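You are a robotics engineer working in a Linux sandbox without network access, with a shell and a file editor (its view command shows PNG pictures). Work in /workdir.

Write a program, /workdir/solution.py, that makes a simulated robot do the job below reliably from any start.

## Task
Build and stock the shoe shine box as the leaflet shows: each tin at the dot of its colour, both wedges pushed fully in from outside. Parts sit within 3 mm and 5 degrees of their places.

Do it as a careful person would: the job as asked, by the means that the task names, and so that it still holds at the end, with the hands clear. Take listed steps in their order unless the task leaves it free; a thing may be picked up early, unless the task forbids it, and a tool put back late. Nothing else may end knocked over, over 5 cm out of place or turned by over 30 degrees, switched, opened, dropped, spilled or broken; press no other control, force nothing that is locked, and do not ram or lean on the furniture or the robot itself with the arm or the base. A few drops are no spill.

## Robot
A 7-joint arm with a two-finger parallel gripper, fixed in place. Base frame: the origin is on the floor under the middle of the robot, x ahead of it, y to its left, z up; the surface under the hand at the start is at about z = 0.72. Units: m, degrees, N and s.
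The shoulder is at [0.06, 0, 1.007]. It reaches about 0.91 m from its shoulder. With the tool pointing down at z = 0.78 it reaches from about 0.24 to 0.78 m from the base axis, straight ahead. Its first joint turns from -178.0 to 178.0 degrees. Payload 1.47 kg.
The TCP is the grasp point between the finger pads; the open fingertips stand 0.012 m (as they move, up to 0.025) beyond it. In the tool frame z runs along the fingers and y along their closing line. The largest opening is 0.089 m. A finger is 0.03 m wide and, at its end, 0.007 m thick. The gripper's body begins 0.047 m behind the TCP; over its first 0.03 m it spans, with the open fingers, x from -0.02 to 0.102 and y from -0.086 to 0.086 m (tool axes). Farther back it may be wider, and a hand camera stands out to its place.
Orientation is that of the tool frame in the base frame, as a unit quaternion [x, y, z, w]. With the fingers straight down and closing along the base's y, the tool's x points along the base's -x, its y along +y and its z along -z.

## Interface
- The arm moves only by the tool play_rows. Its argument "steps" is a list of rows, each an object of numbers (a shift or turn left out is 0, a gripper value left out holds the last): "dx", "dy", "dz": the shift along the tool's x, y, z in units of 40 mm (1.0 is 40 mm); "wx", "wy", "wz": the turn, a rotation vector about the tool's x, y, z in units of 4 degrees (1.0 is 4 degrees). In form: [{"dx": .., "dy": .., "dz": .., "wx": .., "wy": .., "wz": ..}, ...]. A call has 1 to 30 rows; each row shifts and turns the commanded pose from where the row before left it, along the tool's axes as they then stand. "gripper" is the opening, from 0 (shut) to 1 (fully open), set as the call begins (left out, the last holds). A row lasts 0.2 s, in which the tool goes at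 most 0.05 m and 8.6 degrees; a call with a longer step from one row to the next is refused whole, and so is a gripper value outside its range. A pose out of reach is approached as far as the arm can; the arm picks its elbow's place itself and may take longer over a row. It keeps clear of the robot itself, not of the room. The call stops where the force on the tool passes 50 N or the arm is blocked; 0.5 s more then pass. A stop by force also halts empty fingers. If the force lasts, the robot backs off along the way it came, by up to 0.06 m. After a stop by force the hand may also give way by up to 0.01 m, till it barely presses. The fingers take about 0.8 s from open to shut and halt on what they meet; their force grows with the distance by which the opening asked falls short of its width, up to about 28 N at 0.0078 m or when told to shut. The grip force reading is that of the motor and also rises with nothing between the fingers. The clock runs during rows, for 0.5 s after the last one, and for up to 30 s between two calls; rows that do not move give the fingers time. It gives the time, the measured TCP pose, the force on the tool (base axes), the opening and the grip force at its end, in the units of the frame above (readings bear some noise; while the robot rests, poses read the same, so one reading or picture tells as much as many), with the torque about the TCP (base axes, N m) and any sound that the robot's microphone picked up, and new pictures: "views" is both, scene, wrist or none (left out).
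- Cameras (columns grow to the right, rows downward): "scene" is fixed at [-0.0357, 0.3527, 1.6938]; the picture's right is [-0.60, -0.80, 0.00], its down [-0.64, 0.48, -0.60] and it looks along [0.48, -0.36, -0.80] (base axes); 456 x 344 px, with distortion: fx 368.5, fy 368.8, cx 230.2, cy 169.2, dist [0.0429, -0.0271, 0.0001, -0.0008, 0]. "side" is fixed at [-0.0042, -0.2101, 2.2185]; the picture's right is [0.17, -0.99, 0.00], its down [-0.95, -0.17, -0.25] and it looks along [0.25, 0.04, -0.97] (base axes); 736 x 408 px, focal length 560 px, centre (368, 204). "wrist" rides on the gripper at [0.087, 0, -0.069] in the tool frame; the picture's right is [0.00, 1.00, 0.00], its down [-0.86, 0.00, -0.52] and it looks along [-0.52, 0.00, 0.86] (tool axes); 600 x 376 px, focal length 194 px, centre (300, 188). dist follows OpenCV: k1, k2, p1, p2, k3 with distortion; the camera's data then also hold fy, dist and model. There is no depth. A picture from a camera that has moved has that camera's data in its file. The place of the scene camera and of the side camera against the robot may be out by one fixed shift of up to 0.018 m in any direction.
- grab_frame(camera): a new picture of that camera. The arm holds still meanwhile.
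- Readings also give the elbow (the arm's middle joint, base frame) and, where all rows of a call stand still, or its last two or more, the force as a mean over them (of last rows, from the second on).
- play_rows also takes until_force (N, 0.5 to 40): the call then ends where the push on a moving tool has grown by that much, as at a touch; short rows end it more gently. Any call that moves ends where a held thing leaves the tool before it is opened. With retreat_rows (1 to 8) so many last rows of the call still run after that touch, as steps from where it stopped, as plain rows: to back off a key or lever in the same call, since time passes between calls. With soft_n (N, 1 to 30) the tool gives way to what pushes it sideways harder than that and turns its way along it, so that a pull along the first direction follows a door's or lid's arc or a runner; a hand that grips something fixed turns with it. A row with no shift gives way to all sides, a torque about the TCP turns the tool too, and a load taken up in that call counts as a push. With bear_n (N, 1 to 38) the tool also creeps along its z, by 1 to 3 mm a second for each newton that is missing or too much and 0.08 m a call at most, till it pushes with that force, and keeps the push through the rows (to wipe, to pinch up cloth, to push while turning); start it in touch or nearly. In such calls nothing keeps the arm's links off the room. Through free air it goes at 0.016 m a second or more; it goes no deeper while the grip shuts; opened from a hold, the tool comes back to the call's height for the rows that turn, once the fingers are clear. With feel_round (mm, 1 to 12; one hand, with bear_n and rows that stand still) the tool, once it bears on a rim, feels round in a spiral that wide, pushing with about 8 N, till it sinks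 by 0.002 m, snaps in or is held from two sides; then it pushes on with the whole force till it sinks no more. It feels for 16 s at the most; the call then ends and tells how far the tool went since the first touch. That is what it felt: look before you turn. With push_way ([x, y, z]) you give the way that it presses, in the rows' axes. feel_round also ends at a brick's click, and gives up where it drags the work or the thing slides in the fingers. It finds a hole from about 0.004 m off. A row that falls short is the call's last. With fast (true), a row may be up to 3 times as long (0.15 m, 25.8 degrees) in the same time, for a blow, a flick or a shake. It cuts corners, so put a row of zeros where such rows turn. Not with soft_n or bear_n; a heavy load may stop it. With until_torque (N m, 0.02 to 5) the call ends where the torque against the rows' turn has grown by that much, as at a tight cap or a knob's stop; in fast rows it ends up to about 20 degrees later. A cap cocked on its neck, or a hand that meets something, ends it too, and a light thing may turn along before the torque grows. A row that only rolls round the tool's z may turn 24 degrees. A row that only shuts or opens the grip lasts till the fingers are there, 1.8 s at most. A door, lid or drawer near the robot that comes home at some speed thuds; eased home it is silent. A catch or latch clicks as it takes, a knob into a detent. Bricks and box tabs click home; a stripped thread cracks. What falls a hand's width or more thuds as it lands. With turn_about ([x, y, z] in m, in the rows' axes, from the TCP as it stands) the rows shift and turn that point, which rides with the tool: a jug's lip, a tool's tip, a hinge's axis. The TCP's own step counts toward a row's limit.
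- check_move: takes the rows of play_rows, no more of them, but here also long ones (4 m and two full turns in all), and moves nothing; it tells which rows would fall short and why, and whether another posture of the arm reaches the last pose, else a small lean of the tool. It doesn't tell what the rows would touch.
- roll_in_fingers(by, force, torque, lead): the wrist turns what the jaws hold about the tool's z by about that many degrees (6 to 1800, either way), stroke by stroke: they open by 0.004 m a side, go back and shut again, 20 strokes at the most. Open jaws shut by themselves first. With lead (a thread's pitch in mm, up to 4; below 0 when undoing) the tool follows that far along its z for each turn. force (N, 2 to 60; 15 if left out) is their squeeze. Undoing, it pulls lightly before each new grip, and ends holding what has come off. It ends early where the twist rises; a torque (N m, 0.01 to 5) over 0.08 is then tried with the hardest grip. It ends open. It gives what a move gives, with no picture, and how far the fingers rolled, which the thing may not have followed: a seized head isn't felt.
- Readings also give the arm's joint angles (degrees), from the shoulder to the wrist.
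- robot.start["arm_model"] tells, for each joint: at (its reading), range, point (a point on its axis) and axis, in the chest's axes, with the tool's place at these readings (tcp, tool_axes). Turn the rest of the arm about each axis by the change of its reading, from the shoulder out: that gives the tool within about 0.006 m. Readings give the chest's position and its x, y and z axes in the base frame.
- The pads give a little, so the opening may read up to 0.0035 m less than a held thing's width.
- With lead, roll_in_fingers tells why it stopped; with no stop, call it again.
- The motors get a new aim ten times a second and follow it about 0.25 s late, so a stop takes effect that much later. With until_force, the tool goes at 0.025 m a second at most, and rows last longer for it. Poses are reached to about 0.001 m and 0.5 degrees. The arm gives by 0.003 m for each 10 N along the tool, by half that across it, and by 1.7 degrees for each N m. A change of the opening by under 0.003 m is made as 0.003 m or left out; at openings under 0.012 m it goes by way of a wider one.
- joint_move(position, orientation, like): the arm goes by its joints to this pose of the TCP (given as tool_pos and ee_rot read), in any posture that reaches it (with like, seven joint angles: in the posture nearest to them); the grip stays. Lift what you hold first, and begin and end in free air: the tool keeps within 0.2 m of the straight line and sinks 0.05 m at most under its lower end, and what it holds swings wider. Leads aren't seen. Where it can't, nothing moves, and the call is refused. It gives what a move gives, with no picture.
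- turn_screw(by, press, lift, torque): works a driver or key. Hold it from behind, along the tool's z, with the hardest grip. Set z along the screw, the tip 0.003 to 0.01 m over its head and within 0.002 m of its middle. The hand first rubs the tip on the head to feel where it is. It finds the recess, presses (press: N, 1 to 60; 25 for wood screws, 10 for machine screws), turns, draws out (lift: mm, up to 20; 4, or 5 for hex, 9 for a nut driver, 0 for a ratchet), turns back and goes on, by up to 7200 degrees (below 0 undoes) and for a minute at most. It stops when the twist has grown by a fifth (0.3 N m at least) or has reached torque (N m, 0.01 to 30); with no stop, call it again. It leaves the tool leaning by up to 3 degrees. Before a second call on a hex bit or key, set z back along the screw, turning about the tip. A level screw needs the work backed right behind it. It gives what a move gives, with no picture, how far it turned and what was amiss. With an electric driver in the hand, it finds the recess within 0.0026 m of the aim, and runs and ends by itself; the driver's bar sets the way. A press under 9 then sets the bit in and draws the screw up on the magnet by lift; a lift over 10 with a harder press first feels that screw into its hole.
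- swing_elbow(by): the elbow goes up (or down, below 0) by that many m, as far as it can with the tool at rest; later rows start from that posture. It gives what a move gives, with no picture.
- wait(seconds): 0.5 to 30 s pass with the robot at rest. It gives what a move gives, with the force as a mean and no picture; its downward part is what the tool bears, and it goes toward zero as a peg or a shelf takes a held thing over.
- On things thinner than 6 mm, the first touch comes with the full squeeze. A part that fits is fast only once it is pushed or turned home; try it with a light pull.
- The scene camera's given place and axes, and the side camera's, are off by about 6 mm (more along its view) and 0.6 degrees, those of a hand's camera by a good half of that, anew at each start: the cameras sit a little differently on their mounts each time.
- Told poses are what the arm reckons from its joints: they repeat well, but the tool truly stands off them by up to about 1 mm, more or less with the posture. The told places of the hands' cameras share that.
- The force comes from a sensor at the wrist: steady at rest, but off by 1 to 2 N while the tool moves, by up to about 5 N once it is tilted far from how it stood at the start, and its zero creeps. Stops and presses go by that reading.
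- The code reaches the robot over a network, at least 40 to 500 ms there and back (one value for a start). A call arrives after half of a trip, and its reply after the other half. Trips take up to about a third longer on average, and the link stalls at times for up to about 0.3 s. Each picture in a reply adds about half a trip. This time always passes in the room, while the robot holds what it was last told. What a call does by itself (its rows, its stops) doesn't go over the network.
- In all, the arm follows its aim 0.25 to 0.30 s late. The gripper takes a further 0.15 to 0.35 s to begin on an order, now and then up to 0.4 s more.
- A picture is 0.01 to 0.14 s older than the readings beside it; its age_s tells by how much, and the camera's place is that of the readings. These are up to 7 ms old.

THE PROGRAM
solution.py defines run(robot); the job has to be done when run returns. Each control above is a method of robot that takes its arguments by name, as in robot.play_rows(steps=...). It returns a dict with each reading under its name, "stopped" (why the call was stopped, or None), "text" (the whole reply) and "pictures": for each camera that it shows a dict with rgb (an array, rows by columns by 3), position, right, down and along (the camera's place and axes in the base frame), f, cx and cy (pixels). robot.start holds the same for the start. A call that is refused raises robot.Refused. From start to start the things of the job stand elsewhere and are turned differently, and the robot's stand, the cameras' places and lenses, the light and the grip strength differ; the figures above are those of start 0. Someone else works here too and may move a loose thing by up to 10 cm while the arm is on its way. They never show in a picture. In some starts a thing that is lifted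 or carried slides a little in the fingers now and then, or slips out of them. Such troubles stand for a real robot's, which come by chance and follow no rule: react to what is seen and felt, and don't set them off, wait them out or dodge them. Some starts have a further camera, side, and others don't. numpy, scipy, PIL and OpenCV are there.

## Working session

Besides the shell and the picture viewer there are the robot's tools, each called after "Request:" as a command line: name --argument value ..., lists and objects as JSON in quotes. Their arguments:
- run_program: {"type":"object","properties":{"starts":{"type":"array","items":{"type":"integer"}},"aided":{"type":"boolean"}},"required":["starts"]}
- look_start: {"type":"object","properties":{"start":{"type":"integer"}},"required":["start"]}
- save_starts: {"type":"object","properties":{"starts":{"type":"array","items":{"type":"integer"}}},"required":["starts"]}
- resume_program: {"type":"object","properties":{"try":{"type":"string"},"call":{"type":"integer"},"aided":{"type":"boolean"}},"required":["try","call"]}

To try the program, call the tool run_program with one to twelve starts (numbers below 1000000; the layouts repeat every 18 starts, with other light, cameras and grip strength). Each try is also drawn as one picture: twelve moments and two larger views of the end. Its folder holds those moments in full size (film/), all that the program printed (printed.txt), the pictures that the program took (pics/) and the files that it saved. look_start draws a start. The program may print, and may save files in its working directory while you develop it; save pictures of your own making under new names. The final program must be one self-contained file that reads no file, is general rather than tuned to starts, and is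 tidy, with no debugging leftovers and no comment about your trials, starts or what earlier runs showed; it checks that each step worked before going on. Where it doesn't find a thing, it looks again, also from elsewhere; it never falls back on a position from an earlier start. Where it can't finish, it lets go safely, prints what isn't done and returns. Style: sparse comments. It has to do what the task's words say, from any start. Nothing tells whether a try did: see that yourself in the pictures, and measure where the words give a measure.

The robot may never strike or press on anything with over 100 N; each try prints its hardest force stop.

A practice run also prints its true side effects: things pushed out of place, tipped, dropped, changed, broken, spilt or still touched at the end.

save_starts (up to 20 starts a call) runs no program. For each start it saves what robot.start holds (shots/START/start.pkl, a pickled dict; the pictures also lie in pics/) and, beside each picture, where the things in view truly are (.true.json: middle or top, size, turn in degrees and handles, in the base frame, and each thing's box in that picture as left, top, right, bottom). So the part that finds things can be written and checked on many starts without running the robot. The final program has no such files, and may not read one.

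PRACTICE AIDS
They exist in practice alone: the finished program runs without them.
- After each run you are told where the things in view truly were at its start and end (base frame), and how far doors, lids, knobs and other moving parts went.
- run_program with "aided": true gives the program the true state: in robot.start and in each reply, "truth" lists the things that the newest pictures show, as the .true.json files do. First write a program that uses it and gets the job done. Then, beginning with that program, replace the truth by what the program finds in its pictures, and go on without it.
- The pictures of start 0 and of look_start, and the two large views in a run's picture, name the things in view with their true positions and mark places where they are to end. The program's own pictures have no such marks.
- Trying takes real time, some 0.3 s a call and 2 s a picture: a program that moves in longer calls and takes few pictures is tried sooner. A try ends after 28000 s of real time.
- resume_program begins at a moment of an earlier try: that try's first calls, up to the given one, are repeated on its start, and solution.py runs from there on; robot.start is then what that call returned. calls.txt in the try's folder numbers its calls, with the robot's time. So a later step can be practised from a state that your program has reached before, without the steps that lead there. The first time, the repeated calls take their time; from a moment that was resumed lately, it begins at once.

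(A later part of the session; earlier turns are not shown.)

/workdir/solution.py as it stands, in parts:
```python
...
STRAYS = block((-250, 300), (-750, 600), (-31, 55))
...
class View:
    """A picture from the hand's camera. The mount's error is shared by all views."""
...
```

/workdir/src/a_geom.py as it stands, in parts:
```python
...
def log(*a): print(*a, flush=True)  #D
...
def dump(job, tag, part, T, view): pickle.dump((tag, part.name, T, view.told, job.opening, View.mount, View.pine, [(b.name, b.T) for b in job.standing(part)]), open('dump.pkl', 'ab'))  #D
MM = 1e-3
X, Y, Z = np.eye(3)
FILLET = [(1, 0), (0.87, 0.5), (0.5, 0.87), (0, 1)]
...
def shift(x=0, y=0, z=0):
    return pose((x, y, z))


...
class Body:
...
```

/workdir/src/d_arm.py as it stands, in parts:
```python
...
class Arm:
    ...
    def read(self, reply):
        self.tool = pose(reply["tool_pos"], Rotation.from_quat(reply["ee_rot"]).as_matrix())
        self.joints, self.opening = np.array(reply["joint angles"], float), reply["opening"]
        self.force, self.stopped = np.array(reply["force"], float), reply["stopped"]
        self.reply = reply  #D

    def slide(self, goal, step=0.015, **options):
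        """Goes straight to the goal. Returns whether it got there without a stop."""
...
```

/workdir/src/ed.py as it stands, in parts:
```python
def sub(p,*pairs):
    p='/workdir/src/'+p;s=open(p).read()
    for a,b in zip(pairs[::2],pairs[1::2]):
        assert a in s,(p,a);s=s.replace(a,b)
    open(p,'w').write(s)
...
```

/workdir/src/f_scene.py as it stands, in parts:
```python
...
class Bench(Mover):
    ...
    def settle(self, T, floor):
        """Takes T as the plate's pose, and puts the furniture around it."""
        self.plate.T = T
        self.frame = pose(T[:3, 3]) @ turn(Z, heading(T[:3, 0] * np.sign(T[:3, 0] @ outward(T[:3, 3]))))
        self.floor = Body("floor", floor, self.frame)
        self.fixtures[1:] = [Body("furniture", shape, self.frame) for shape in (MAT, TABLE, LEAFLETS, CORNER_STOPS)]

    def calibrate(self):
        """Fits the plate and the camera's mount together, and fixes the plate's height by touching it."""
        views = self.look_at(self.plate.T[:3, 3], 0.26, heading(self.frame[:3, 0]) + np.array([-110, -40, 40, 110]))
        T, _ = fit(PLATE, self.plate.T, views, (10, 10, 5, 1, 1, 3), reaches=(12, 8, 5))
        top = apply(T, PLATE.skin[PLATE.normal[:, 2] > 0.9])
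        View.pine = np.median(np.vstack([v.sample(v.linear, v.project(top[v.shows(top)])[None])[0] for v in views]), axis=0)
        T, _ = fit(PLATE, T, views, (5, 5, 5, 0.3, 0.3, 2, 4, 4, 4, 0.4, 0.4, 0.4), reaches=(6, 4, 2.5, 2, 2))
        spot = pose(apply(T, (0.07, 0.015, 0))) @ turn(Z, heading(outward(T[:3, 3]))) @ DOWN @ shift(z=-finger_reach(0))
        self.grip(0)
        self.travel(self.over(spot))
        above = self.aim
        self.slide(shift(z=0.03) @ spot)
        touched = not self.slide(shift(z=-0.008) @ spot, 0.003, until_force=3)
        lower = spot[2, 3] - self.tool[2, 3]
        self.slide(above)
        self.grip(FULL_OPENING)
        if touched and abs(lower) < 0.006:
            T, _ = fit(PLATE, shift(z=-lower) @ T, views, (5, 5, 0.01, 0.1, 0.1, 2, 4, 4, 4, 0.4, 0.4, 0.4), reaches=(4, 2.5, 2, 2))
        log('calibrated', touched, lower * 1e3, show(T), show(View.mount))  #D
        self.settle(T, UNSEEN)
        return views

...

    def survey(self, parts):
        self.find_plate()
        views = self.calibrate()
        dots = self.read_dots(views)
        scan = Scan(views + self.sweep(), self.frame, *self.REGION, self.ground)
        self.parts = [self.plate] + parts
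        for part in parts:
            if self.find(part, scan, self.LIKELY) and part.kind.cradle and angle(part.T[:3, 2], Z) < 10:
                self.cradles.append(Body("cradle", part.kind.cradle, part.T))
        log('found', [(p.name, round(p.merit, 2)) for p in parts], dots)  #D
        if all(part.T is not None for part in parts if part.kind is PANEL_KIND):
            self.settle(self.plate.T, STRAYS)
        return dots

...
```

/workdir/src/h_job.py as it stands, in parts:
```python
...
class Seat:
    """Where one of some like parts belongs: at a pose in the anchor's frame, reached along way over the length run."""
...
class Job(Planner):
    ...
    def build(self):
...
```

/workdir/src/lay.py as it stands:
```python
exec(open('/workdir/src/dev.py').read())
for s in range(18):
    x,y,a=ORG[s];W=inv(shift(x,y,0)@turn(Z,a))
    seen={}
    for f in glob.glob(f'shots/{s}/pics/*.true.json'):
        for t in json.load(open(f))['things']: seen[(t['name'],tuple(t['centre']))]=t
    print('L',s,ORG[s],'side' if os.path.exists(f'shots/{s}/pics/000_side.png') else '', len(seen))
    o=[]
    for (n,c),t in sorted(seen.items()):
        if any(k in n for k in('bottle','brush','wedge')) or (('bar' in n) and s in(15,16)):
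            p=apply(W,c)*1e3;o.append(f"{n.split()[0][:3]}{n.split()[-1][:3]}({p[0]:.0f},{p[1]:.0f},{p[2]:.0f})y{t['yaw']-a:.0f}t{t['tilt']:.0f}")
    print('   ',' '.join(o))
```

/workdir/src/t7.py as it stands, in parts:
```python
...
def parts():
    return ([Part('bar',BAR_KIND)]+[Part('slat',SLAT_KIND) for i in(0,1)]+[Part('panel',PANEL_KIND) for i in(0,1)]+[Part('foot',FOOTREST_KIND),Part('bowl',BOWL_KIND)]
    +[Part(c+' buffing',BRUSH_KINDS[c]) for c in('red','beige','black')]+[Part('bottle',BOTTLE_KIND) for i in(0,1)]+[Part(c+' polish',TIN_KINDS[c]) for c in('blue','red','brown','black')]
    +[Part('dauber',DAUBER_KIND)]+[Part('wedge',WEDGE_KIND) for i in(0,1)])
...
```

```bash
cd /workdir; cat src/g_grasp.py src/h_job.py
```

```text
# ---------------------------------------------------------------- planning grips

class Site:
    """A pose in which a part lies or is to lie, and the grips with which the hand can take it or leave it there.

    The part comes in along way, over the length run.
    """
    BACK = 0.04

    def __init__(self, bench, part, T, way=-Z, run=0.0):
        self.bench, self.part, self.T, self.way, self.run, self.tried = bench, part, T, way, run, {}
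        self.obstacles = bench.standing(part) + bench.cradles + bench.fixtures
        self.tools = T @ part.kind.spins[:, None] @ part.kind.grips[0]
        reach = finger_reach(part.kind.grips[1])
        across, level, down = np.moveaxis(np.abs(self.tools[..., 2, :3]), -1, 0)
        lowest = self.tools[..., 2, 3] - reach * down - 0.0155 * across - part.kind.grips[1] / 2 * level
        fair = (self.tools[..., 2, 2] < -0.3) & (level < 0.6) & (lowest > Body("", part.shape, T).bottom - 0.008)
        joints = postures(self.tools[fair])
        strain = np.maximum(0, 1 - np.minimum(joints - JOINT_LIMITS[:, 0], JOINT_LIMITS[:, 1] - joints)[:, [1, 3, 5, 6]] / 20)
        cost = ((np.arccos(down[fair].clip(0, 1)) / 0.6) ** 2 + (level[fair] / 0.25) ** 2 + (strain ** 2).sum(1)
                + np.abs(joints[:, 6]) / 400 + np.abs(joints[:, 4]) / 200)
        self.costs = np.full(fair.shape, np.inf)
        self.costs[fair] = np.nan_to_num(cost, nan=np.inf)
        self.least = self.costs.min(0)

    def room(self, tool, width, limit=0.005):
        """The free distance around the hand on its ways in and out, up to the limit; none if out of reach."""
        def narrowed(limit, *movers):
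            for a, b in itertools.product(movers, self.obstacles):
                limit = a.gap(b, limit) if limit > MM else 0
            return limit

        limit = narrowed(limit, *(Body("hand", hand_shape(width + wider), tool) for wider in (PLAY, 0)))
        if limit > MM:
            ends = [tool @ shift(z=-self.BACK), pose(-self.run * self.way) @ tool]
            joints = postures([tool] + [shift(z=rise) @ T for T in ends for rise in (0, 0.06, 0.12)])
            if np.isnan(joints).any() or np.ptp(joints, axis=0).max() > 60:
                return 0
            limit = min(limit, narrowed(0.015, forearm_at(tool, joints[0])) - 0.01)
            limit = narrowed(limit, *(Body("hand", hand_shape(width + PLAY), T) for T in ends + [(tool + ends[0]) / 2]))
        return limit

    def best(self, grip):
        """The least cost of that grip here, and the spin of the part that has it."""
        if grip not in self.tried:
            self.tried[grip] = np.inf, None
            for spin in np.argsort(self.costs[:, grip])[:10]:
                if self.costs[spin, grip] < self.tried[grip][0]:
                    self.bench.effort += 1
                    room = self.room(self.tools[spin, grip], self.part.kind.grips[1][grip])
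                    cost = self.costs[spin, grip] + ((0.005 - room) / 0.003) ** 2
                    if room > 1.2 * MM and cost < self.tried[grip][0]:
                        self.tried[grip] = cost, self.part.kind.spins[spin]
            self.least[grip] = self.tried[grip][0]
        return self.tried[grip]


class Planner(Bench):
    """Finds a grip that takes a part to its seat, or to a free spot from which another grip does."""
    effort = 0

    def pair(self, start, goal, effort):
        """The best grip for both sites and its cost, as far as that many tries tell."""
        kind, best, last = start.part.kind, (np.inf, None), self.effort + effort
        bounds = start.least + goal.least + kind.grips[2]
        for grip in np.argsort(bounds).tolist():
            if bounds[grip] >= best[0] or self.effort > last:
                break
            if not kind.admits(grip):
                start.least[grip] = goal.least[grip] = np.inf
            elif start.best(grip)[0] < np.inf:
                cost = start.best(grip)[0] + goal.best(grip)[0] + kind.grips[2][grip]
                best = min(best, (cost, grip), key=lambda c: c[0])
        return best

    def stops(self, part, rests, count=3):
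        """Poses on free spots of the mat in which the part stays where it is put."""
        (x0, y0, _), (x1, y1, height) = MAT.bounds
        xs, ys = np.arange(x0 + 0.01, x1 - 0.005, 0.01), np.arange(y0 + 0.01, y1 - 0.005, 0.01)
        spots = box(xs, ys, [height])
        taken = KDTree(np.vstack([apply(inv(self.frame) @ b.T, b.shape.probes)[:, :2] for b in self.standing(part) + self.cradles]))
        free = taken.query(spots[:, :2])[0].reshape(len(xs), len(ys))
        remote = np.abs(np.linalg.norm((apply(self.frame, spots) - SHOULDER)[:, :2], axis=1) - 0.48)
        for rest, period, _ in (part.kind.rests[i] for i in rests):
            for yaw in range(0, period, 30):
                T = turn(Z, yaw) @ rest
                cells = np.round(apply(T, part.shape.probes)[:, :2] / 0.01).astype(int)
                middle = np.abs(cells).max(0)
                footprint = np.zeros(2 * middle + 1, bool)
                footprint[tuple((cells + middle).T)] = True
                clear = ndimage.minimum_filter(free, footprint=footprint, mode="constant").ravel()
                merit = np.where(clear > 0.018, np.minimum(clear, 0.09) - 0.2 * remote, -np.inf)
                for _ in range(count):
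                    if merit.max() > -np.inf:
                        spot = spots[merit.argmax()]
                        merit[np.linalg.norm(spots - spot, axis=1) < 0.09] = -np.inf
                        yield self.frame @ pose(spot) @ T

    def plan_aside(self, part, ghosts):
        """If the part would be hard to take with these bodies in place, a move that gets it out of their way."""
        def shut_in(T):
            site = Site(self, part, T)
            site.obstacles += ghosts
            return site

        here = shut_in(part.T)
        cost = self.pair(here, here, 300)[0]
        if cost > 8:
            start = Site(self, part, part.T)
            moves = [(*self.pair(start, goal, 60), goal) for goal in map(shut_in, self.stops(part, part.kind.steady[:1]))]
            least, grip, goal = min(moves + [(np.inf, None, None)], key=lambda move: move[0])
            log('aside', part.name, cost, least, len(moves))  #D
            if least < cost - 3:
                return start, grip, goal
        return None

    def plan(self, part, seat):
        """The first move on the cheapest way to the seat, as (start, grip, goal)."""
        start = Site(self, part, part.T)
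        sites = [start, seat]
        direct = self.pair(start, seat, 600)
        if direct[0] > 8:
            sites += [Site(self, part, T) for T in self.stops(part, part.kind.steady)]
        costs = np.array([[(a.least + b.least + part.kind.grips[2]).min() + 2 for b in sites] for a in sites])
        costs[0, 1], grips = direct[0] + 2, {(0, 1): direct[1]}
        last = self.effort + 8000
        while self.effort < last:
            lengths, before = dijkstra(costs, indices=0, return_predecessors=True)
            if lengths[1] == np.inf:
                break
            way = [1]
            while way[0]:
                way.insert(0, int(before[way[0]]))
            untried = [move for move in zip(way, way[1:]) if move not in grips]
            if not untried:
                log('plan', part.name, way, round(lengths[1], 2), 'effort', self.effort - last + 8000, len(sites))  #D
                return start, grips[0, way[1]], sites[way[1]]
            (a, b), self.effort = untried[0], self.effort + 1
            cost, grips[a, b] = self.pair(sites[a], sites[b], 150)
            costs[a, b] = cost + 2
            costs = self.raise_bounds(costs, sites, grips, (a, b))
        raise Blocked(f"no grip gets the {part.name} to its place")

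    @staticmethod
    def raise_bounds(costs, sites, grips, changed):
        for i in changed:
            for j, other in enumerate(sites):
                bound = (sites[i].least + other.least + other.part.kind.grips[2]).min() + 2
                for move in {(i, j), (j, i)} - set(grips):
                    costs[move] = bound
        return costs


# ---------------------------------------------------------------- the job

class Seat:
    """Where one of some like parts belongs: at a pose in the anchor's frame, reached along way over the length run."""

    def __init__(self, name, choices, anchor, place, yaw, run, way=-Z):
        self.name, self.choices, self.anchor, self.part = name, choices, anchor, None
        self.local, self.run, self.local_way = pose(MM * np.array(place)) @ turn(Z, yaw), run * MM, way

    @property
    def T(self):
        return self.anchor.part.T @ self.local

    @property
    def way(self):
        return self.anchor.part.T[:3, :3] @ self.local_way


class Job(Planner):
    def __init__(self, robot):
        super().__init__(robot)
        self.steps, self.origin = [], None

    def prepare(self):
        tins = {c: Part(f"{c} tin", kind) for c, kind in TIN_KINDS.items()}
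        brushes = {c: Part(f"{c} brush", BRUSH_KINDS[c]) for c in ("red", "beige", "black")}
        bar, footrest, dauber = Part("top bar", BAR_KIND), Part("footrest", FOOTREST_KIND), Part("dauber", DAUBER_KIND)
        slats, panels, bottles, wedges = ([Part(name, kind), Part(name, kind)] for name, kind in (
            ("slat", SLAT_KIND), ("end panel", PANEL_KIND), ("bottle", BOTTLE_KIND), ("wedge", WEDGE_KIND)))
        dots = self.survey([bar, *slats, *panels, footrest, Part("bowl", BOWL_KIND), *brushes.values(), *bottles,
                            *list(tins.values())[::-1], dauber, *wedges])
        base = Seat("base plate", [], None, (0, 0, 0), 0, 0)
        base.part = self.plate
        ends = [Seat("end panel", panels, base, (0, y, -DEPTH), yaw, DEPTH) for y, yaw in ((SPAN, 0), (-SPAN, 180))]
        top = Seat("top bar", [bar], base, (0, 0, 118 - DEPTH), 90, 37)
        self.steps = [
            [Seat(f"{c} tin", [tins[c]], base, (x, y, 28 - DEPTH), 0, DEPTH) for c, (x, y) in zip(dots, TIN_SLOTS)],
            [Seat(f"{c} brush", [brushes[c]], base, (x, y, -DEPTH), 90, DEPTH) for c, (x, y) in POCKETS.items()]
            + [Seat("bottle", bottles, base, (x, y, -DEPTH), 0, DEPTH) for x, y in BOTTLE_HOLES]
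            + [Seat("dauber", [dauber], base, (*DAUBER_HOLE, -DEPTH), 0, DEPTH)],
            ends,
            [Seat("slat", slats, base, (x, 0, 36 - DEPTH), 90, 34) for x in (72, -72)],
            [top],
            [Seat("wedge", wedges, end, (0, -1.3, 130.5), -90, 28.3, -Y) for end in ends],
            [Seat("footrest", [footrest], top, (0, 0, 12), 180, 10)]]

    def confirm(self, part, views):
        """Takes a new look at the part that is to be picked, and refines its pose."""
        views.append(self.look())
        merit, T = self.judge(part, part.T, views[-1:], (3, 3, 0.5, 1, 1, 3))
        log('  confirm', round(merit, 2), show(inv(part.T) @ T))  #D
        if merit < 0.17 or apart(T, part.T, part.shape.centre)[0] > 0.004:
            part.lose()
            raise Trouble(f"the {part.name} is not where it was")
        part.T = self.judge(part, T, views, (1, 1, 0.3, 0.3, 0.3, 1), (3, 2, 2))[1]

    def take(self, site, grip):
        part, spin, views = site.part, site.best(grip)[1], []
        tool, width = (values[grip] for values in part.kind.grips[:2])
        back = spin @ tool @ shift(z=-site.BACK)
        log('take', part.name, 'grip', show(tool), 'tilt', round(angle((part.T @ spin @ tool)[:3, 2], -Z)), 't', self.reply['time_s'])  #D
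        self.grip(width + PLAY)
        self.travel(self.over(part.T @ back))
        self.confirm(part, views)
        self.creep(part.T @ back)
        self.confirm(part, views)
        self.creep(part.T @ spin @ tool)
        self.grip(0)
        if abs(self.opening - width) > 0.004:
            log('  gripped', self.opening, self.force)  #D
            self.grip(width + PLAY)
            self.slide(part.T @ back)
            part.lose()
            raise Trouble(f"the fingers missed the {part.name}")
        off = inv(self.tool) @ part.T @ spin @ tool
        self.held, self.width, self.origin = part, width, (site.T, spin)
        self.hold = twist(np.r_[off[:3, 3] * (1, 0, 1), rotvec(off) * (0, 1, 0)]) @ inv(tool)
        self.slide(shift(z=0.015) @ self.aim, 0.005)
        self.rise()

    def gauge(self, view):
        """Looks whether the held part has slid in the fingers, and if so, how it sits now."""
        part, tool = self.held, view.hand.T
        known = tool @ self.hold
        kept, T0 = self.judge(part, known, [view], (0.2, 0.3, 0.2, 0.15, 0.15, 0.15), (2.5, 2, 2), tool[:3, :3])
        merit, T = self.judge(part, known, [view], (4, 0.3, 4, 0.15, 4, 0.15), (12, 8, 5, 3, 2), tool[:3, :3])
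        edges = part.shape.edge[view.outline(part.shape, known)[0]]
        moved = np.linalg.norm(view.project(apply(T, edges)) - view.project(apply(known, edges)), axis=1)
        slid = len(edges) and np.median(moved) > 4 and merit > kept + 0.15
        log('  gauge', round(kept, 2), show(inv(tool) @ T0 @ inv(self.hold)), round(merit, 2), show(inv(tool) @ T @ inv(self.hold)), np.median(moved).round(1), 'SLID' * int(slid))  #D
        dump(self, 'gauge', part, known, view)  #D
        self.hold = inv(tool) @ (T if slid else T0)

    def sight(self, seat):
        view, anchor = self.look(), seat.anchor.part
        self.gauge(view)
        merit, T = self.judge(anchor, anchor.T, [view], (0.7, 0.7, 0.3, 0.05, 0.05, 0.15), (4, 2.5, 2))
        log('  anchor', round(merit, 2), show(inv(anchor.T) @ T))  #D
        if merit > self.LIKELY:
            anchor.T = T

    def release(self):
        part = self.held
        part.T, self.held = self.tool @ self.hold, None
        self.grip(self.width + PLAY)
        self.slide(self.aim @ shift(z=-Site.BACK), 0.01)
        self.rise()

    def put_down(self, T, spin):
        part = self.held
        self.travel(self.over(T @ spin @ inv(self.hold)))
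        self.gauge(self.look())
        tool = T @ spin @ inv(self.hold)
        self.creep(shift(z=0.015) @ tool)
        self.slide(shift(z=-0.004) @ tool, 0.003, until_force=3)
        log('  put down', show(inv(T @ spin) @ self.tool @ self.hold))  #D
        self.release()
        merit, part.T = self.judge(part, T, [self.look()], (5, 5, 1, 4, 4, 6), (10, 6, 4, 2.5, 2))
        log('  lies', round(merit, 2), show(inv(T) @ part.T))  #D
        if merit < self.SURE:
            part.lose()

    def insert(self, seat, spin):
        def tool(out):
            return pose(-out * seat.way) @ seat.T @ spin @ inv(self.hold)

        def left():
            return (tool(0) - self.tool)[:3, 3] @ seat.way

        def error(): return show(inv(seat.T) @ self.tool @ self.hold @ inv(spin))  #D
        self.travel(self.over(tool(seat.run + 0.008)))
        self.sight(seat)
        self.slide(shift(z=self.aim[2, 3] - tool(seat.run + 0.008)[2, 3]) @ tool(seat.run + 0.008))
        self.creep(tool(seat.run + 0.008))
        self.sight(seat)
        for attempt in range(4):
            self.slide(tool(seat.run + 0.004))
            log('  insert', error(), end=' ')  #D
            for force, step in ((4, 0.004), (12, 0.002)):
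                self.slide(tool(-0.005), step, until_force=force)
                log(error(), '' if self.stopped else 'free', end=' ')  #D
            log('')  #D
            if attempt and left() > 0.005:
                self.read(self.robot.play_rows(steps=[{}] * 3, bear_n=10, feel_round=3, push_way=(seat.way @ self.tool[:3, :3]).tolist()))
                self.aim = self.tool
                log('  feel', error(), self.force, self.stopped, self.reply['time_s'])  #D
            if left() < 0.005:
                break
        else:
            raise Trouble(f"the {seat.name} does not go in")
        part = self.held
        self.release()
        view = self.look()
        merit, T = self.judge(part, seat.T, [view], (2, 2, 2, 2, 2, 2))
        log('  seated', round(merit, 2), show(inv(seat.T) @ T))  #D
        dump(self, 'seated', part, seat.T, view)  #D
        part.T, part.seated, seat.part = seat.T, True, part

    def fill(self, seat):
        loose = [part for part in seat.choices if not part.seated]
        part = min(loose, key=lambda p: np.inf if p.T is None else np.linalg.norm(p.centre - seat.T[:3, 3]))
        for _ in range(6):
            if part.T is None:
                self.look_for(part)
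            site = Site(self, part, seat.T, seat.way, seat.run + 0.004)
            start, grip, goal = self.plan(part, site)
            self.take(start, grip)
            if goal is site:
                return self.insert(seat, site.best(grip)[1])
            self.put_down(goal.T, goal.best(grip)[1])
        raise Trouble(f"the {part.name} could not be turned the right way")

    def make_way(self, step):
        """Moves aside the parts of later steps that this one would shut in."""
        ghosts = [Body(seat.name, seat.choices[0].shape, seat.T) for seat in step]
        later = self.steps[self.steps.index(step) + 1:]
        for part in self.standing():
            near = any(part.gap(ghost, 0.1) < 0.1 for ghost in ghosts)
            if near and any(part in seat.choices for seats in later for seat in seats):
                move = self.plan_aside(part, ghosts)
                if move:
                    start, grip, goal = move
                    self.take(start, grip)
                    self.put_down(goal.T, goal.best(grip)[1])

    def withdraw(self):
        """Lets go of what is held and lifts the hand clear."""
        self.slide(shift(z=0.01) @ self.aim, 0.005)
        self.rise()
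        if self.held:
            self.put_down(*self.origin)

    def build(self):
        for step in self.steps:
            pending = list(step)
            for _ in range(5 + 2 * len(step)):
                try:
                    if len(pending) == len(step):
                        self.make_way(step)
                    self.fill(pending[0])
                    pending.pop(0)
                except Trouble as trouble:
                    print(f"Trying again: {trouble}.")
                    self.withdraw()
                    if isinstance(trouble, Blocked):
                        pending.append(pending.pop(0))
                if not pending:
                    break
            else:
                raise Trouble(f"the {pending[0].name} could not be fitted")


def run(robot):
    job = Job(robot)
    try:
        job.prepare()
        job.build()
    except Trouble as trouble:
        print(f"Stopped: {trouble}.")
    log('time', job.reply['time_s'], 'cpu', round(time.process_time()))  #D
```

```bash
cd /workdir; cat src/t9.py src/mock.py src/dev.py src/build.py src/ed.py; python src/lay.py; ls v | head -80
```

```text
# offline: find parts from survey pictures, then plan the whole job on the mock robot
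exec(open('/workdir/src/mock.py').read())
C=pickle.load(open('v/cal.pkl','rb'));D={layout(d):d for d in surveys()}
class J(Job):
    def survey(s,parts):
        s.settle(P,STRAYS);s.parts=[s.plate]+parts
        f=f'v/parts{n}.pkl'
        if not os.path.exists(f):
            sc=Scan(V,s.frame,*s.REGION,s.ground)
            for p in parts:s.find(p,sc,s.LIKELY)
            tr=truth(n);print('found',[(p.name[:7],round(p.merit,2),-1 if p.T is None else round(1e3*min([np.linalg.norm(p.centre-np.array(x['centre'])-[0,0,P[2,3]-.751]) for x in tr if all(w in x['name'] for w in p.name.split())] or [0]))) for p in parts],s.read_dots(V[:4]))
            pickle.dump([p.T for p in parts],open(f,'wb'))
        for p,T in zip(parts,pickle.load(open(f,'rb'))):
            p.T=T
            if p.kind.cradle:s.cradles.append(Body('cradle',p.kind.cradle,T))
        return list(TINS)
    def take(s,site,grip):
        part,spin=site.part,site.best(grip)[1];G,w=part.kind.grips[0][grip],part.kind.grips[1][grip]
        s.grip(w+PLAY);s.travel(s.over(part.T@spin@G@shift(z=-.04)));s.grip(w);s.held,s.hold,s.width=part,inv(G),w
        s.slide(part.T@spin@G);s.o=f'{part.name} tilt {angle(s.tool[:3,2],-Z):.0f} c{site.best(grip)[0]:.1f} g{part.kind.grips[2][grip]:.1f}';s.rise()
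    def put_down(s,T,spin,seat=None):
        t=T@spin@inv(s.hold);s.travel(s.over(pose(-seat.way*seat.run)@t if seat else t));s.slide(t);p=s.held
        out.append(s.o+f' -> {angle(s.tool[:3,2],-Z):.0f}'+('' if seat else ' STOP'));s.release();p.T=T
        if seat:p.seated,seat.part=True,p
    def insert(s,seat,spin):s.put_down(seat.T,spin,seat)
    def withdraw(s):s.held=None
verbose='-v' in sys.argv
for n in map(int,[a for a in sys.argv[1:] if a!='-v']):
    V=load_run(D[n])[3:];P,View.mount=C[n];t=time.time();out=[]
    View.pine=np.median(np.vstack([v.sample(v.linear,v.project(apply(P,PLATE.skin[PLATE.normal[:,2]>.9]))[None])[0] for v in V[:4]]),0)
    log=(lambda *a:print(*a)) if verbose else (lambda *a:None)
    j=J(Mock(n));j.prepare()
    try:j.build()
    except Trouble as e:print('STOPPED',e)
    print(n,round(time.time()-t),'s',j.robot.calls,'calls:','; '.join(o for o in out if verbose or 'STOP' in o or int(o.split('tilt ')[1].split()[0])>20 or float(o.split(' c')[-1].split()[0])>1.5),flush=True)
exec(open('/workdir/src/dev.py').read())
class Refused(Exception):pass
class Mock:
    Refused=Refused
    def __init__(s,n):
        s.start=pickle.load(open(f'/workdir/shots/{n}/start.pkl','rb'));s.r=dict(s.start);s.T=pose(s.r['tool_pos'],Rotation.from_quat(s.r['ee_rot']).as_matrix());s.calls=0;s.log=[]
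    def rep(s):
        s.calls+=1;s.r.update(tool_pos=s.T[:3,3].copy(),ee_rot=Rotation.from_matrix(s.T[:3,:3]).as_quat(),time_s=s.calls);return dict(s.r)
    def joint_move(s,position,orientation,like):
        s.T=pose(position,Rotation.from_quat(orientation).as_matrix());s.r['joint angles']=like;s.log.append(np.round(like));return s.rep()
    def play_rows(s,steps,gripper=None,**k):
        for r in steps:s.T=s.T@twist(np.r_[[r.get(k,0)*.04 for k in('dx','dy','dz')],[np.radians(4*r.get(k,0)) for k in('wx','wy','wz')]])
        if gripper is not None:s.r['opening']=gripper*.089
        q=postures(s.T)[0]
        if not np.isnan(q[0]):s.r['joint angles']=q
        return s.rep()
    def grab_frame(s,camera):
        C=s.T@CAMERA;return dict(pictures=dict(wrist=dict(s.start['pictures']['wrist'],position=C[:3,3],right=C[:3,0],down=C[:3,1],along=C[:3,2])))
import sys,json,glob,os,pickle
sys.path.insert(0,'/workdir/src')
for f in sorted(glob.glob('/workdir/src/[a-h]_*.py')): exec(compile(open(f).read(),f,'exec'))
from util import loadpic,ORG
dump=lambda *a:None
np.set_printoptions(precision=3,suppress=True,linewidth=170)
CAMT=pose((.0865,0,-.0701),np.array([[0,1,0],[-.8558,0,-.5173],[-.5173,0,.8558]]).T)
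def loadview(path,opening=.089):
    c=loadpic(path);T=pose(c['position'],np.c_[c['right'],c['down'],c['along']]);v=View(c,opening);v.path=path;return v
def draw(v,bodies,s=3,pad=12,others=(),size=None,gamma=.75,full=False):
    im=cv2.resize((255*(v.rgb[...,::-1]/255)**gamma).astype('u1'),None,fx=s,fy=s,interpolation=cv2.INTER_CUBIC);allp=[]
    for b in bodies:
        _,px,_=v.outline(b.shape,b.T,others);allp.append(px)
        for p in px:cv2.circle(im,tuple(int(k) for k in np.round(((p+.5)*s-.5)*4)),4,(255,0,255),-1,cv2.LINE_AA,2)
    allp=np.vstack(allp)
    if full or not len(allp):out=im
    else:
        lo=np.maximum((allp.min(0)-pad)*s,0).astype(int);hi=((allp.max(0)+pad)*s).astype(int);out=im[lo[1]:hi[1],lo[0]:hi[0]]
    out=out[::-1,::-1]
    if size:
        k=min(size[0]/out.shape[1],size[1]/out.shape[0]);out=cv2.resize(out,None,fx=k,fy=k,interpolation=cv2.INTER_AREA)[:size[1],:size[0]]
        out=np.pad(out,((0,size[1]-out.shape[0]),(0,size[0]-out.shape[1]),(0,0)))
    return np.ascontiguousarray(out)
def sheet(ims,cols,out='/workdir/v/m.png'):
    ims=list(ims)
    while len(ims)%cols:ims.append(ims[0]*0)
    cv2.imwrite(out,np.vstack([np.hstack(ims[i:i+cols]) for i in range(0,len(ims),cols)]))

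def surveys(): return sorted(glob.glob('/workdir/runs/00[78]_start*'),key=lambda d:int(d.split('start')[-1])%18)
def layout(d): return int(d.rstrip('/').split('start')[-1])%18
def load_run(d): return [loadview(p) for p in sorted(glob.glob(d+'/pics/*wrist.png'))]
def truth(n):
    seen={}
    for f in glob.glob(f'/workdir/shots/{n}/pics/*.true.json'):
        for t in json.load(open(f))['things']: seen[(t['name'],tuple(np.round(t['centre'],2)))]=t
    return list(seen.values())
import sys,glob
final='final' in sys.argv
s=''.join(open(f).read() for f in sorted(glob.glob('/workdir/src/[a-h]_*.py')))
for f in sys.argv[1:]:
    if f!='final': s+='\n\n'+open('/workdir/src/'+f).read()
if final: s=''.join(l for l in s.splitlines(True) if not l.rstrip().endswith('#D'))
compile(s,'solution.py','exec');open('/workdir/solution.py','w').write(s);print(len(s.splitlines()),'lines')
def sub(p,*pairs):
    p='/workdir/src/'+p;s=open(p).read()
    for a,b in zip(pairs[::2],pairs[1::2]):
        assert a in s,(p,a);s=s.replace(a,b)
    open(p,'w').write(s)
def between(p,a,b,new):
    p='/workdir/src/'+p;s=open(p).read();i=s.index(a);j=s.index(b,i) if b else len(s);open(p,'w').write(s[:i]+new+s[j:])
L 0 (0.44, -0.07, 0) side 16
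    beibru(-45,-365,746)y-86t0 blabru(-115,-365,746)y-94t0 darwed(-166,318,739)y-21t0 darwed(-125,-268,739)y-90t0 whibot(39,-447,768)y143t0 whibot(68,-354,768)y59t0
L 1 (0.396, 0.298, 45) side 16
    beibru(-124,-463,745)y-128t9 blabru(-128,-337,746)y111t0 darwed(-174,239,739)y-44t0 darwed(-124,-107,739)y-95t0 whibot(139,-305,768)y-215t0 whibot(49,-486,734)y132t90
L 2 (0.326, 0.368, 45) side 16
    beibru(-13,-424,746)y-164t0 blabru(-116,-365,746)y-94t0 darwed(-193,146,730)y97t0 darwed(-102,-245,739)y-164t0 whibot(83,-416,768)y81t0 whibot(176,-494,735)y-175t90
L 3 (0.432, 0.262, 45) side 16
    beibru(9,-400,746)y-23t0 blabru(-126,-420,746)y-139t0 darwed(-177,257,739)y44t0 darwed(-134,-94,739)y2t0 whibot(-117,-254,768)y17t0 whibot(-58,-259,768)y-13t0
L 4 (0.396, 0.368, 45) side 16
    beibru(30,-441,746)y129t0 blabru(-131,-368,746)y-157t0 darwed(-96,305,739)y19t0 darwed(-27,-263,739)y66t0 whibot(3,-351,768)y-82t0 whibot(114,-306,768)y-91t0
L 5 (0.44, -0.17, 0) side 16
    beibru(-63,-333,746)y97t0 blabru(34,-352,746)y110t0 darwed(-171,299,739)y66t0 darwed(-121,-284,739)y-77t0 whibot(-126,-120,768)y-148t0 whibot(-79,-501,753)y-66t56
L 6 (0.466, 0.298, 45) side 16
    beibru(-45,-366,746)y-86t0 blabru(-128,-421,746)y135t0 darwed(-113,129,739)y-89t0 darwed(80,-317,739)y-152t0 whibot(-130,-330,768)y-12t0 whibot(38,-445,768)y-66t0
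L 7 (0.432, 0.404, 45) side 16
    beibru(24,-315,746)y-167t0 blabru(-127,-453,746)y-100t7 darwed(-94,241,739)y-195t0 darwed(-126,-66,739)y-91t0 whibot(-100,-326,768)y-92t0 whibot(58,-427,768)y-136t0
L 8 (0.432, 0.262, 45) side 16
    beibru(-36,-428,746)y-77t0 blabru(-116,-365,746)y-94t0 darwed(-177,242,739)y-6t0 darwed(-119,-158,739)y-75t0 whibot(-70,-271,768)y-83t0 whibot(117,-411,768)y-166t0
L 9 (0.44, 0.03, 0) side 16
    beibru(-20,-447,746)y144t0 blabru(-62,-333,746)y-92t0 darwed(-185,296,733)y170t90 darwed(-125,-268,739)y-90t0 whibot(13,-311,768)y-103t0 whibot(96,-440,768)y123t0
L 10 (0.432, 0.332, 45) side 16
    beibru(144,-489,736)y-175t86 blabru(-114,-441,746)y-176t0 darwed(-140,161,739)y-158t0 darwed(-68,-273,739)y-117t0 whibot(-129,-354,768)y-61t0 whibot(78,-341,768)y-182t0
L 11 (0.44, -0.12, 0) side 16
    beibru(-67,-368,746)y-172t0 blabru(22,-485,736)y3t86 darwed(-185,278,733)y177t90 darwed(-41,-270,739)y-57t0 whibot(109,-307,768)y-41t0 whibot(117,-436,768)y-142t0
L 12 (0.466, 0.368, 45) side 16
    beibru(-134,-95,746)y103t0 blabru(34,-366,746)y95t0 darwed(-166,308,739)y-197t0 darwed(-105,-284,739)y28t0 whibot(-58,-491,737)y19t86 whibot(47,-492,735)y-21t90
L 13 (0.44, -0.02, 0) side 16
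    beibru(-135,-442,746)y-21t0 blabru(-130,-354,746)y12t0 darwed(-163,145,739)y24t0 darwed(-62,-292,739)y158t0 whibot(-75,-236,768)y98t0 whibot(1,-369,768)y-158t0
L 14 (0.44, 0.03, 0) side 16
    beibru(8,-350,746)y134t0 blabru(-129,-457,746)y63t10 darwed(-130,-124,739)y86t0 darwed(-128,238,739)y-169t0 whibot(-33,-252,768)y104t0 whibot(134,-421,768)y-8t0
L 15 (0.466, 0.298, 45) side 16
    beibru(30,-428,746)y-194t0 blabru(-115,-366,746)y-94t0 darwed(-139,317,739)y-105t0 darwed(-91,-284,739)y26t0 pinbar(181,14,744)y109t5 whibot(-55,-492,737)y-162t86 whibot(143,-404,768)y-70t0
L 16 (0.39, 0.08, 0) side 16
    beibru(-111,-353,746)y105t0 blabru(-131,-490,739)y170t78 darwed(-150,139,739)y161t0 darwed(87,-302,739)y133t0 pinbar(131,10,748)y86t0 whibot(14,-490,735)y150t90 whibot(147,-500,734)y179t90
L 17 (0.36, 0.404, 45) side 16
    beibru(-21,-429,746)y78t0 blabru(142,-443,746)y88t0 darwed(-139,308,739)y71t0 darwed(-57,-267,739)y111t0 whibot(-100,-319,768)y82t0 whibot(-81,-469,759)y25t0
cal.pkl
col.pkl
e0.npy
e1.npy
known0.pkl
known1.pkl
known10.pkl
known11.pkl
known12.pkl
known13.pkl
known14.pkl
known15.pkl
known16.pkl
known17.pkl
known2.pkl
known5.pkl
known7.pkl
known9.pkl
m.png
parts0.pkl
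parts1.pkl
parts10.pkl
parts11.pkl
parts12.pkl
parts13.pkl
parts14.pkl
parts15.pkl
parts16.pkl
parts17.pkl
parts2.pkl
parts5.pkl
parts7.pkl
parts9.pkl
scene0.png
side0.png
sides0.png
sides1.png
sides2.png
wrist0.png
```

View /workdir/start0/pics/000_side.png

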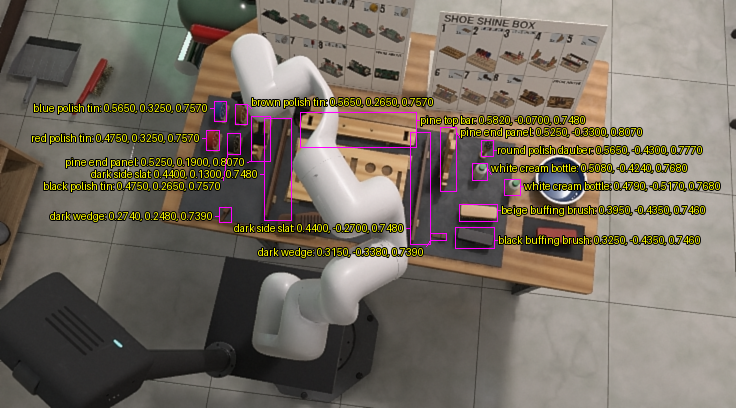

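```bash
cd /workdir; export OMP_NUM_THREADS=1 OPENBLAS_NUM_THREADS=1; python - <<'E'
exec(open('/workdir/src/ed.py').read())
sub('f_scene.py','self.slide(shift(z=-0.008) @ spot, 0.003','self.slide(shift(z=-0.014) @ spot, 0.003','abs(lower) < 0.006','abs(lower) < 0.012')
E
python src/build.py; (timeout 550 python src/t9.py 0 1 2 5 7 9 10 > /tmp/a.txt 2>&1 &  timeout 550 python src/t9.py 11 12 13 14 15 16 17 > /tmp/b.txt 2>&1; wait); cat /tmp/a.txt /tmp/b.txt | cut -c1-600
```

```text
1393 lines
0 17 s 234 calls: top bar tilt 0 c0.2 g1.0 -> 0 STOP; footrest tilt 30 c1.5 g2.0 -> 30
1 26 s 263 calls: bottle tilt 21 c3.2 g2.5 -> 15 STOP; bottle tilt 45 c1.8 g1.2 -> 45; top bar tilt 1 c0.2 g1.9 -> 0 STOP; wedge tilt 15 c1.2 g1.0 -> 15 STOP
Trying again: no grip gets the wedge to its place.
Trying again: no grip gets the wedge to its place.
Trying again: no grip gets the wedge to its place.
Trying again: no grip gets the wedge to its place.
Trying again: no grip gets the wedge to its place.
Trying again: no grip gets the wedge to its place.
Trying again: no grip gets the wedge to its place.
Trying again: no grip gets the wedge to its place.
STOPPED the wedge could not be fitted
2 32 s 223 calls: bottle tilt 16 c0.9 g1.3 -> 15 STOP; bottle tilt 45 c2.9 g1.2 -> 45; top bar tilt 1 c0.2 g1.0 -> 0 STOP
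5 14 s 235 calls: top bar tilt 0 c0.2 g1.0 -> 0 STOP; wedge tilt 1 c2.0 g1.3 -> 0
7 16 s 250 calls: blue tin tilt 30 c1.1 g0.0 -> 0; top bar tilt 0 c0.2 g1.9 -> 0 STOP; wedge tilt 2 c0.3 g1.0 -> 0 STOP
Trying again: no grip gets the wedge to its place.
Trying again: no grip gets the wedge to its place.
Trying again: no grip gets the wedge to its place.
Trying again: no grip gets the wedge to its place.
Trying again: no grip gets the wedge to its place.
Trying again: no grip gets the wedge to its place.
Trying again: no grip gets the wedge to its place.
Trying again: no grip gets the wedge to its place.
STOPPED the wedge could not be fitted
9 27 s 212 calls: top bar tilt 1 c0.2 g1.0 -> 0 STOP
Trying again: no grip gets the beige brush to its place.
Trying again: no grip gets the beige brush to its place.
Trying again: no grip gets the beige brush to its place.
Trying again: no grip gets the beige brush to its place.
Trying again: no grip gets the beige brush to its place.
Trying again: no grip gets the beige brush to its place.
Trying again: no grip gets the beige brush to its place.
Trying again: no grip gets the beige brush to its place.
Trying again: no grip gets the beige brush to its place.
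Trying again: no grip gets the beige brush to its place.
Trying again: no grip gets the beige brush to its place.
STOPPED the beige brush could not be fitted
10 13 s 108 calls: 
Trying again: no grip gets the wedge to its place.
Trying again: no grip gets the wedge to its place.
Trying again: no grip gets the wedge to its place.
Trying again: no grip gets the wedge to its place.
Trying again: no grip gets the wedge to its place.
Trying again: no grip gets the wedge to its place.
Trying again: no grip gets the wedge to its place.
Trying again: no grip gets the wedge to its place.
STOPPED the wedge could not be fitted
11 44 s 222 calls: black brush tilt 44 c2.3 g2.6 -> 45 STOP; black brush tilt 45 c1.8 g1.3 -> 45; top bar tilt 0 c0.2 g1.0 -> 0 STOP
Trying again: the bottle was not found.
Trying again: the bottle was not found.
Trying again: the bottle was not found.
Trying again: the bottle was not found.
Trying again: the bottle was not found.
Trying again: the bottle was not found.
Trying again: the bottle was not found.
Trying again: the bottle was not found.
Trying again: the bottle was not found.
Trying again: the bottle was not found.
Trying again: the bottle was not found.
Trying again: the bottle was not found.
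STOPPED the bottle could not be fitted
12 51 s 262 calls: bottle tilt 2 c0.8 g0.9 -> 0 STOP; bottle tilt 30 c0.8 g1.2 -> 60
13 13 s 234 calls: top bar tilt 0 c0.2 g1.0 -> 0 STOP; wedge tilt 1 c2.1 g1.3 -> 0
14 16 s 250 calls: top bar tilt 1 c0.2 g1.9 -> 0 STOP; wedge tilt 15 c1.6 g1.2 -> 15 STOP
Trying again: the top bar was not found.
Trying again: the top bar was not found.
Trying again: the top bar was not found.
Trying again: the top bar was not found.
Trying again: the top bar was not found.
Trying again: the top bar was not found.
Trying again: the top bar was not found.
STOPPED the top bar could not be fitted
15 46 s 294 calls: beige brush tilt 45 c2.7 g1.2 -> 45 STOP; beige brush tilt 30 c0.8 g1.3 -> 60; bottle tilt 30 c1.8 g1.2 -> 30; bottle tilt 2 c0.1 g0.9 -> 0 STOP; bottle tilt 45 c2.2 g1.3 -> 45
16 43 s 287 calls: black brush tilt 46 c2.4 g1.2 -> 45 STOP; black brush tilt 45 c1.7 g1.3 -> 45; bottle tilt 16 c0.9 g1.0 -> 15 STOP; bottle tilt 45 c2.4 g1.2 -> 45; bottle tilt 0 c0.2 g0.9 -> 0 STOP; bottle tilt 45 c1.8 g1.2 -> 45; top bar tilt 1 c0.2 g1.9 -> 0 STOP; wedge tilt 0 c2.1 g1.3 -> 0; wedge tilt 2 c0.6 g2.0 -> 0 STOP
17 19 s 250 calls: blue tin tilt 30 c1.1 g0.0 -> 0; black brush tilt 30 c1.2 g1.2 -> 30; top bar tilt 0 c0.2 g1.0 -> 0 STOP; wedge tilt 2 c0.1 g1.0 -> 0 STOP
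```

```bash
cd /workdir; export OMP_NUM_THREADS=1 OPENBLAS_NUM_THREADS=1; head -5 runs/009_start0/calls.txt; tail -3 runs/009_start0/calls.txt; ls runs/009_start0; python - <<'E'
exec(open('/workdir/src/ed.py').read())
sub('a_geom.py',"MM = 1e-3\n","""RESUME = None  #D
class Counted:  #D
    def __init__(s, r): s.r, s.n, s.start, s.Refused = r, 0, r.start, r.Refused  #D
    def __getattr__(s, k):  #D
        s.n += 1  #D
        return getattr(s.r, k)  #D
def keep(job):  #D
    n = job.robot.n + (RESUME['n'] if RESUME else 0); L = lambda T: None if T is None else np.asarray(T).tolist()  #D
    st = dict(n=n, mount=L(View.mount), pine=L(View.pine), frame=L(job.frame), aim=L(job.aim), parts=[(L(p.T), p.seated) for p in job.parts], dots=job.dots,  #D
              cradles=[([p.kind.cradle for p in job.parts].index(c.shape), L(c.T)) for c in job.cradles], seats=[job.parts.index(s.part) if s.part else None for t in job.steps for s in t])  #D
    open('states.txt', 'a').write(repr(st) + '\\n'); log('state', n, job.reply['time_s'])  #D
def restore(job, parts):  #D
    job.parts = [job.plate] + parts; View.mount, View.pine = np.array(RESUME['mount']), np.float32(RESUME['pine']); job.settle(np.array(RESUME['parts'][0][0]), STRAYS); job.aim = np.array(RESUME['aim'])  #D
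    for p, (T, s) in zip(job.parts, RESUME['parts']): p.T, p.seated = T and np.array(T), s  #D
    job.cradles = [Body('cradle', job.parts[i].kind.cradle, np.array(T)) for i, T in RESUME['cradles']]  #D
    return RESUME['dots']  #D
MM = 1e-3
""")
sub('f_scene.py',"    def survey(self, parts):\n","    def survey(self, parts):\n        if RESUME: return restore(self, parts)  #D\n")
sub('h_job.py',"""            [Seat("footrest", [footrest], top, (0, 0, 12), 180, 10)]]
""","""            [Seat("footrest", [footrest], top, (0, 0, 12), 180, 10)]]
        self.dots = dots  #D
        for s, i in zip(sum(self.steps, []), RESUME['seats'] if RESUME else []): s.part = i and self.parts[i]  #D
""","            pending = list(step)\n","            pending = [seat for seat in step if seat.part is None]\n            if not pending: continue  #D\n",
"                try:\n                    if len(pending)","                try:\n                    keep(self)  #D\n                    if len(pending)",
"    job = Job(robot)\n","    robot = Counted(robot)  #D\n    job = Job(robot)\n")
open('/workdir/src/build.py','w').write('''import sys,glob
final='final' in sys.argv
s=''.join(open(f).read() for f in sorted(glob.glob('/workdir/src/[a-h]_*.py')))
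args=[a for a in sys.argv[1:] if a!='final']
if args and args[0]=='resume':
    st=[l for l in open(f'/workdir/runs/{args[1]}/states.txt') if l.startswith("{'n': %s,"%args[2])][0].strip()
    s=s.replace('RESUME = None','RESUME = '+st);args=args[3:]
for f in args: s+='\\n\\n'+open('/workdir/src/'+f).read()
if final: s=''.join(l for l in s.splitlines(True) if not l.rstrip().endswith('#D'))
compile(s,'solution.py','exec');open('/workdir/solution.py','w').write(s);print(len(s.splitlines()),'lines')
''')
E
echo "keep=lambda *a:None" >> src/dev.py; python src/build.py; python src/t9.py 0
```

```text
1 2.2 s joint_move
2 4.4 s joint_move
3 4.6 s grab_frame
4 9.2 s joint_move
5 9.3 s grab_frame
377 665.7 s play_rows
378 667.0 s play_rows
379 668.0 s play_rows
calls.txt
film
film.png
pics
printed.txt
solution.py
1415 lines
0 16 s 234 calls: top bar tilt 0 c0.2 g1.0 -> 0 STOP; footrest tilt 30 c1.5 g2.0 -> 30
```

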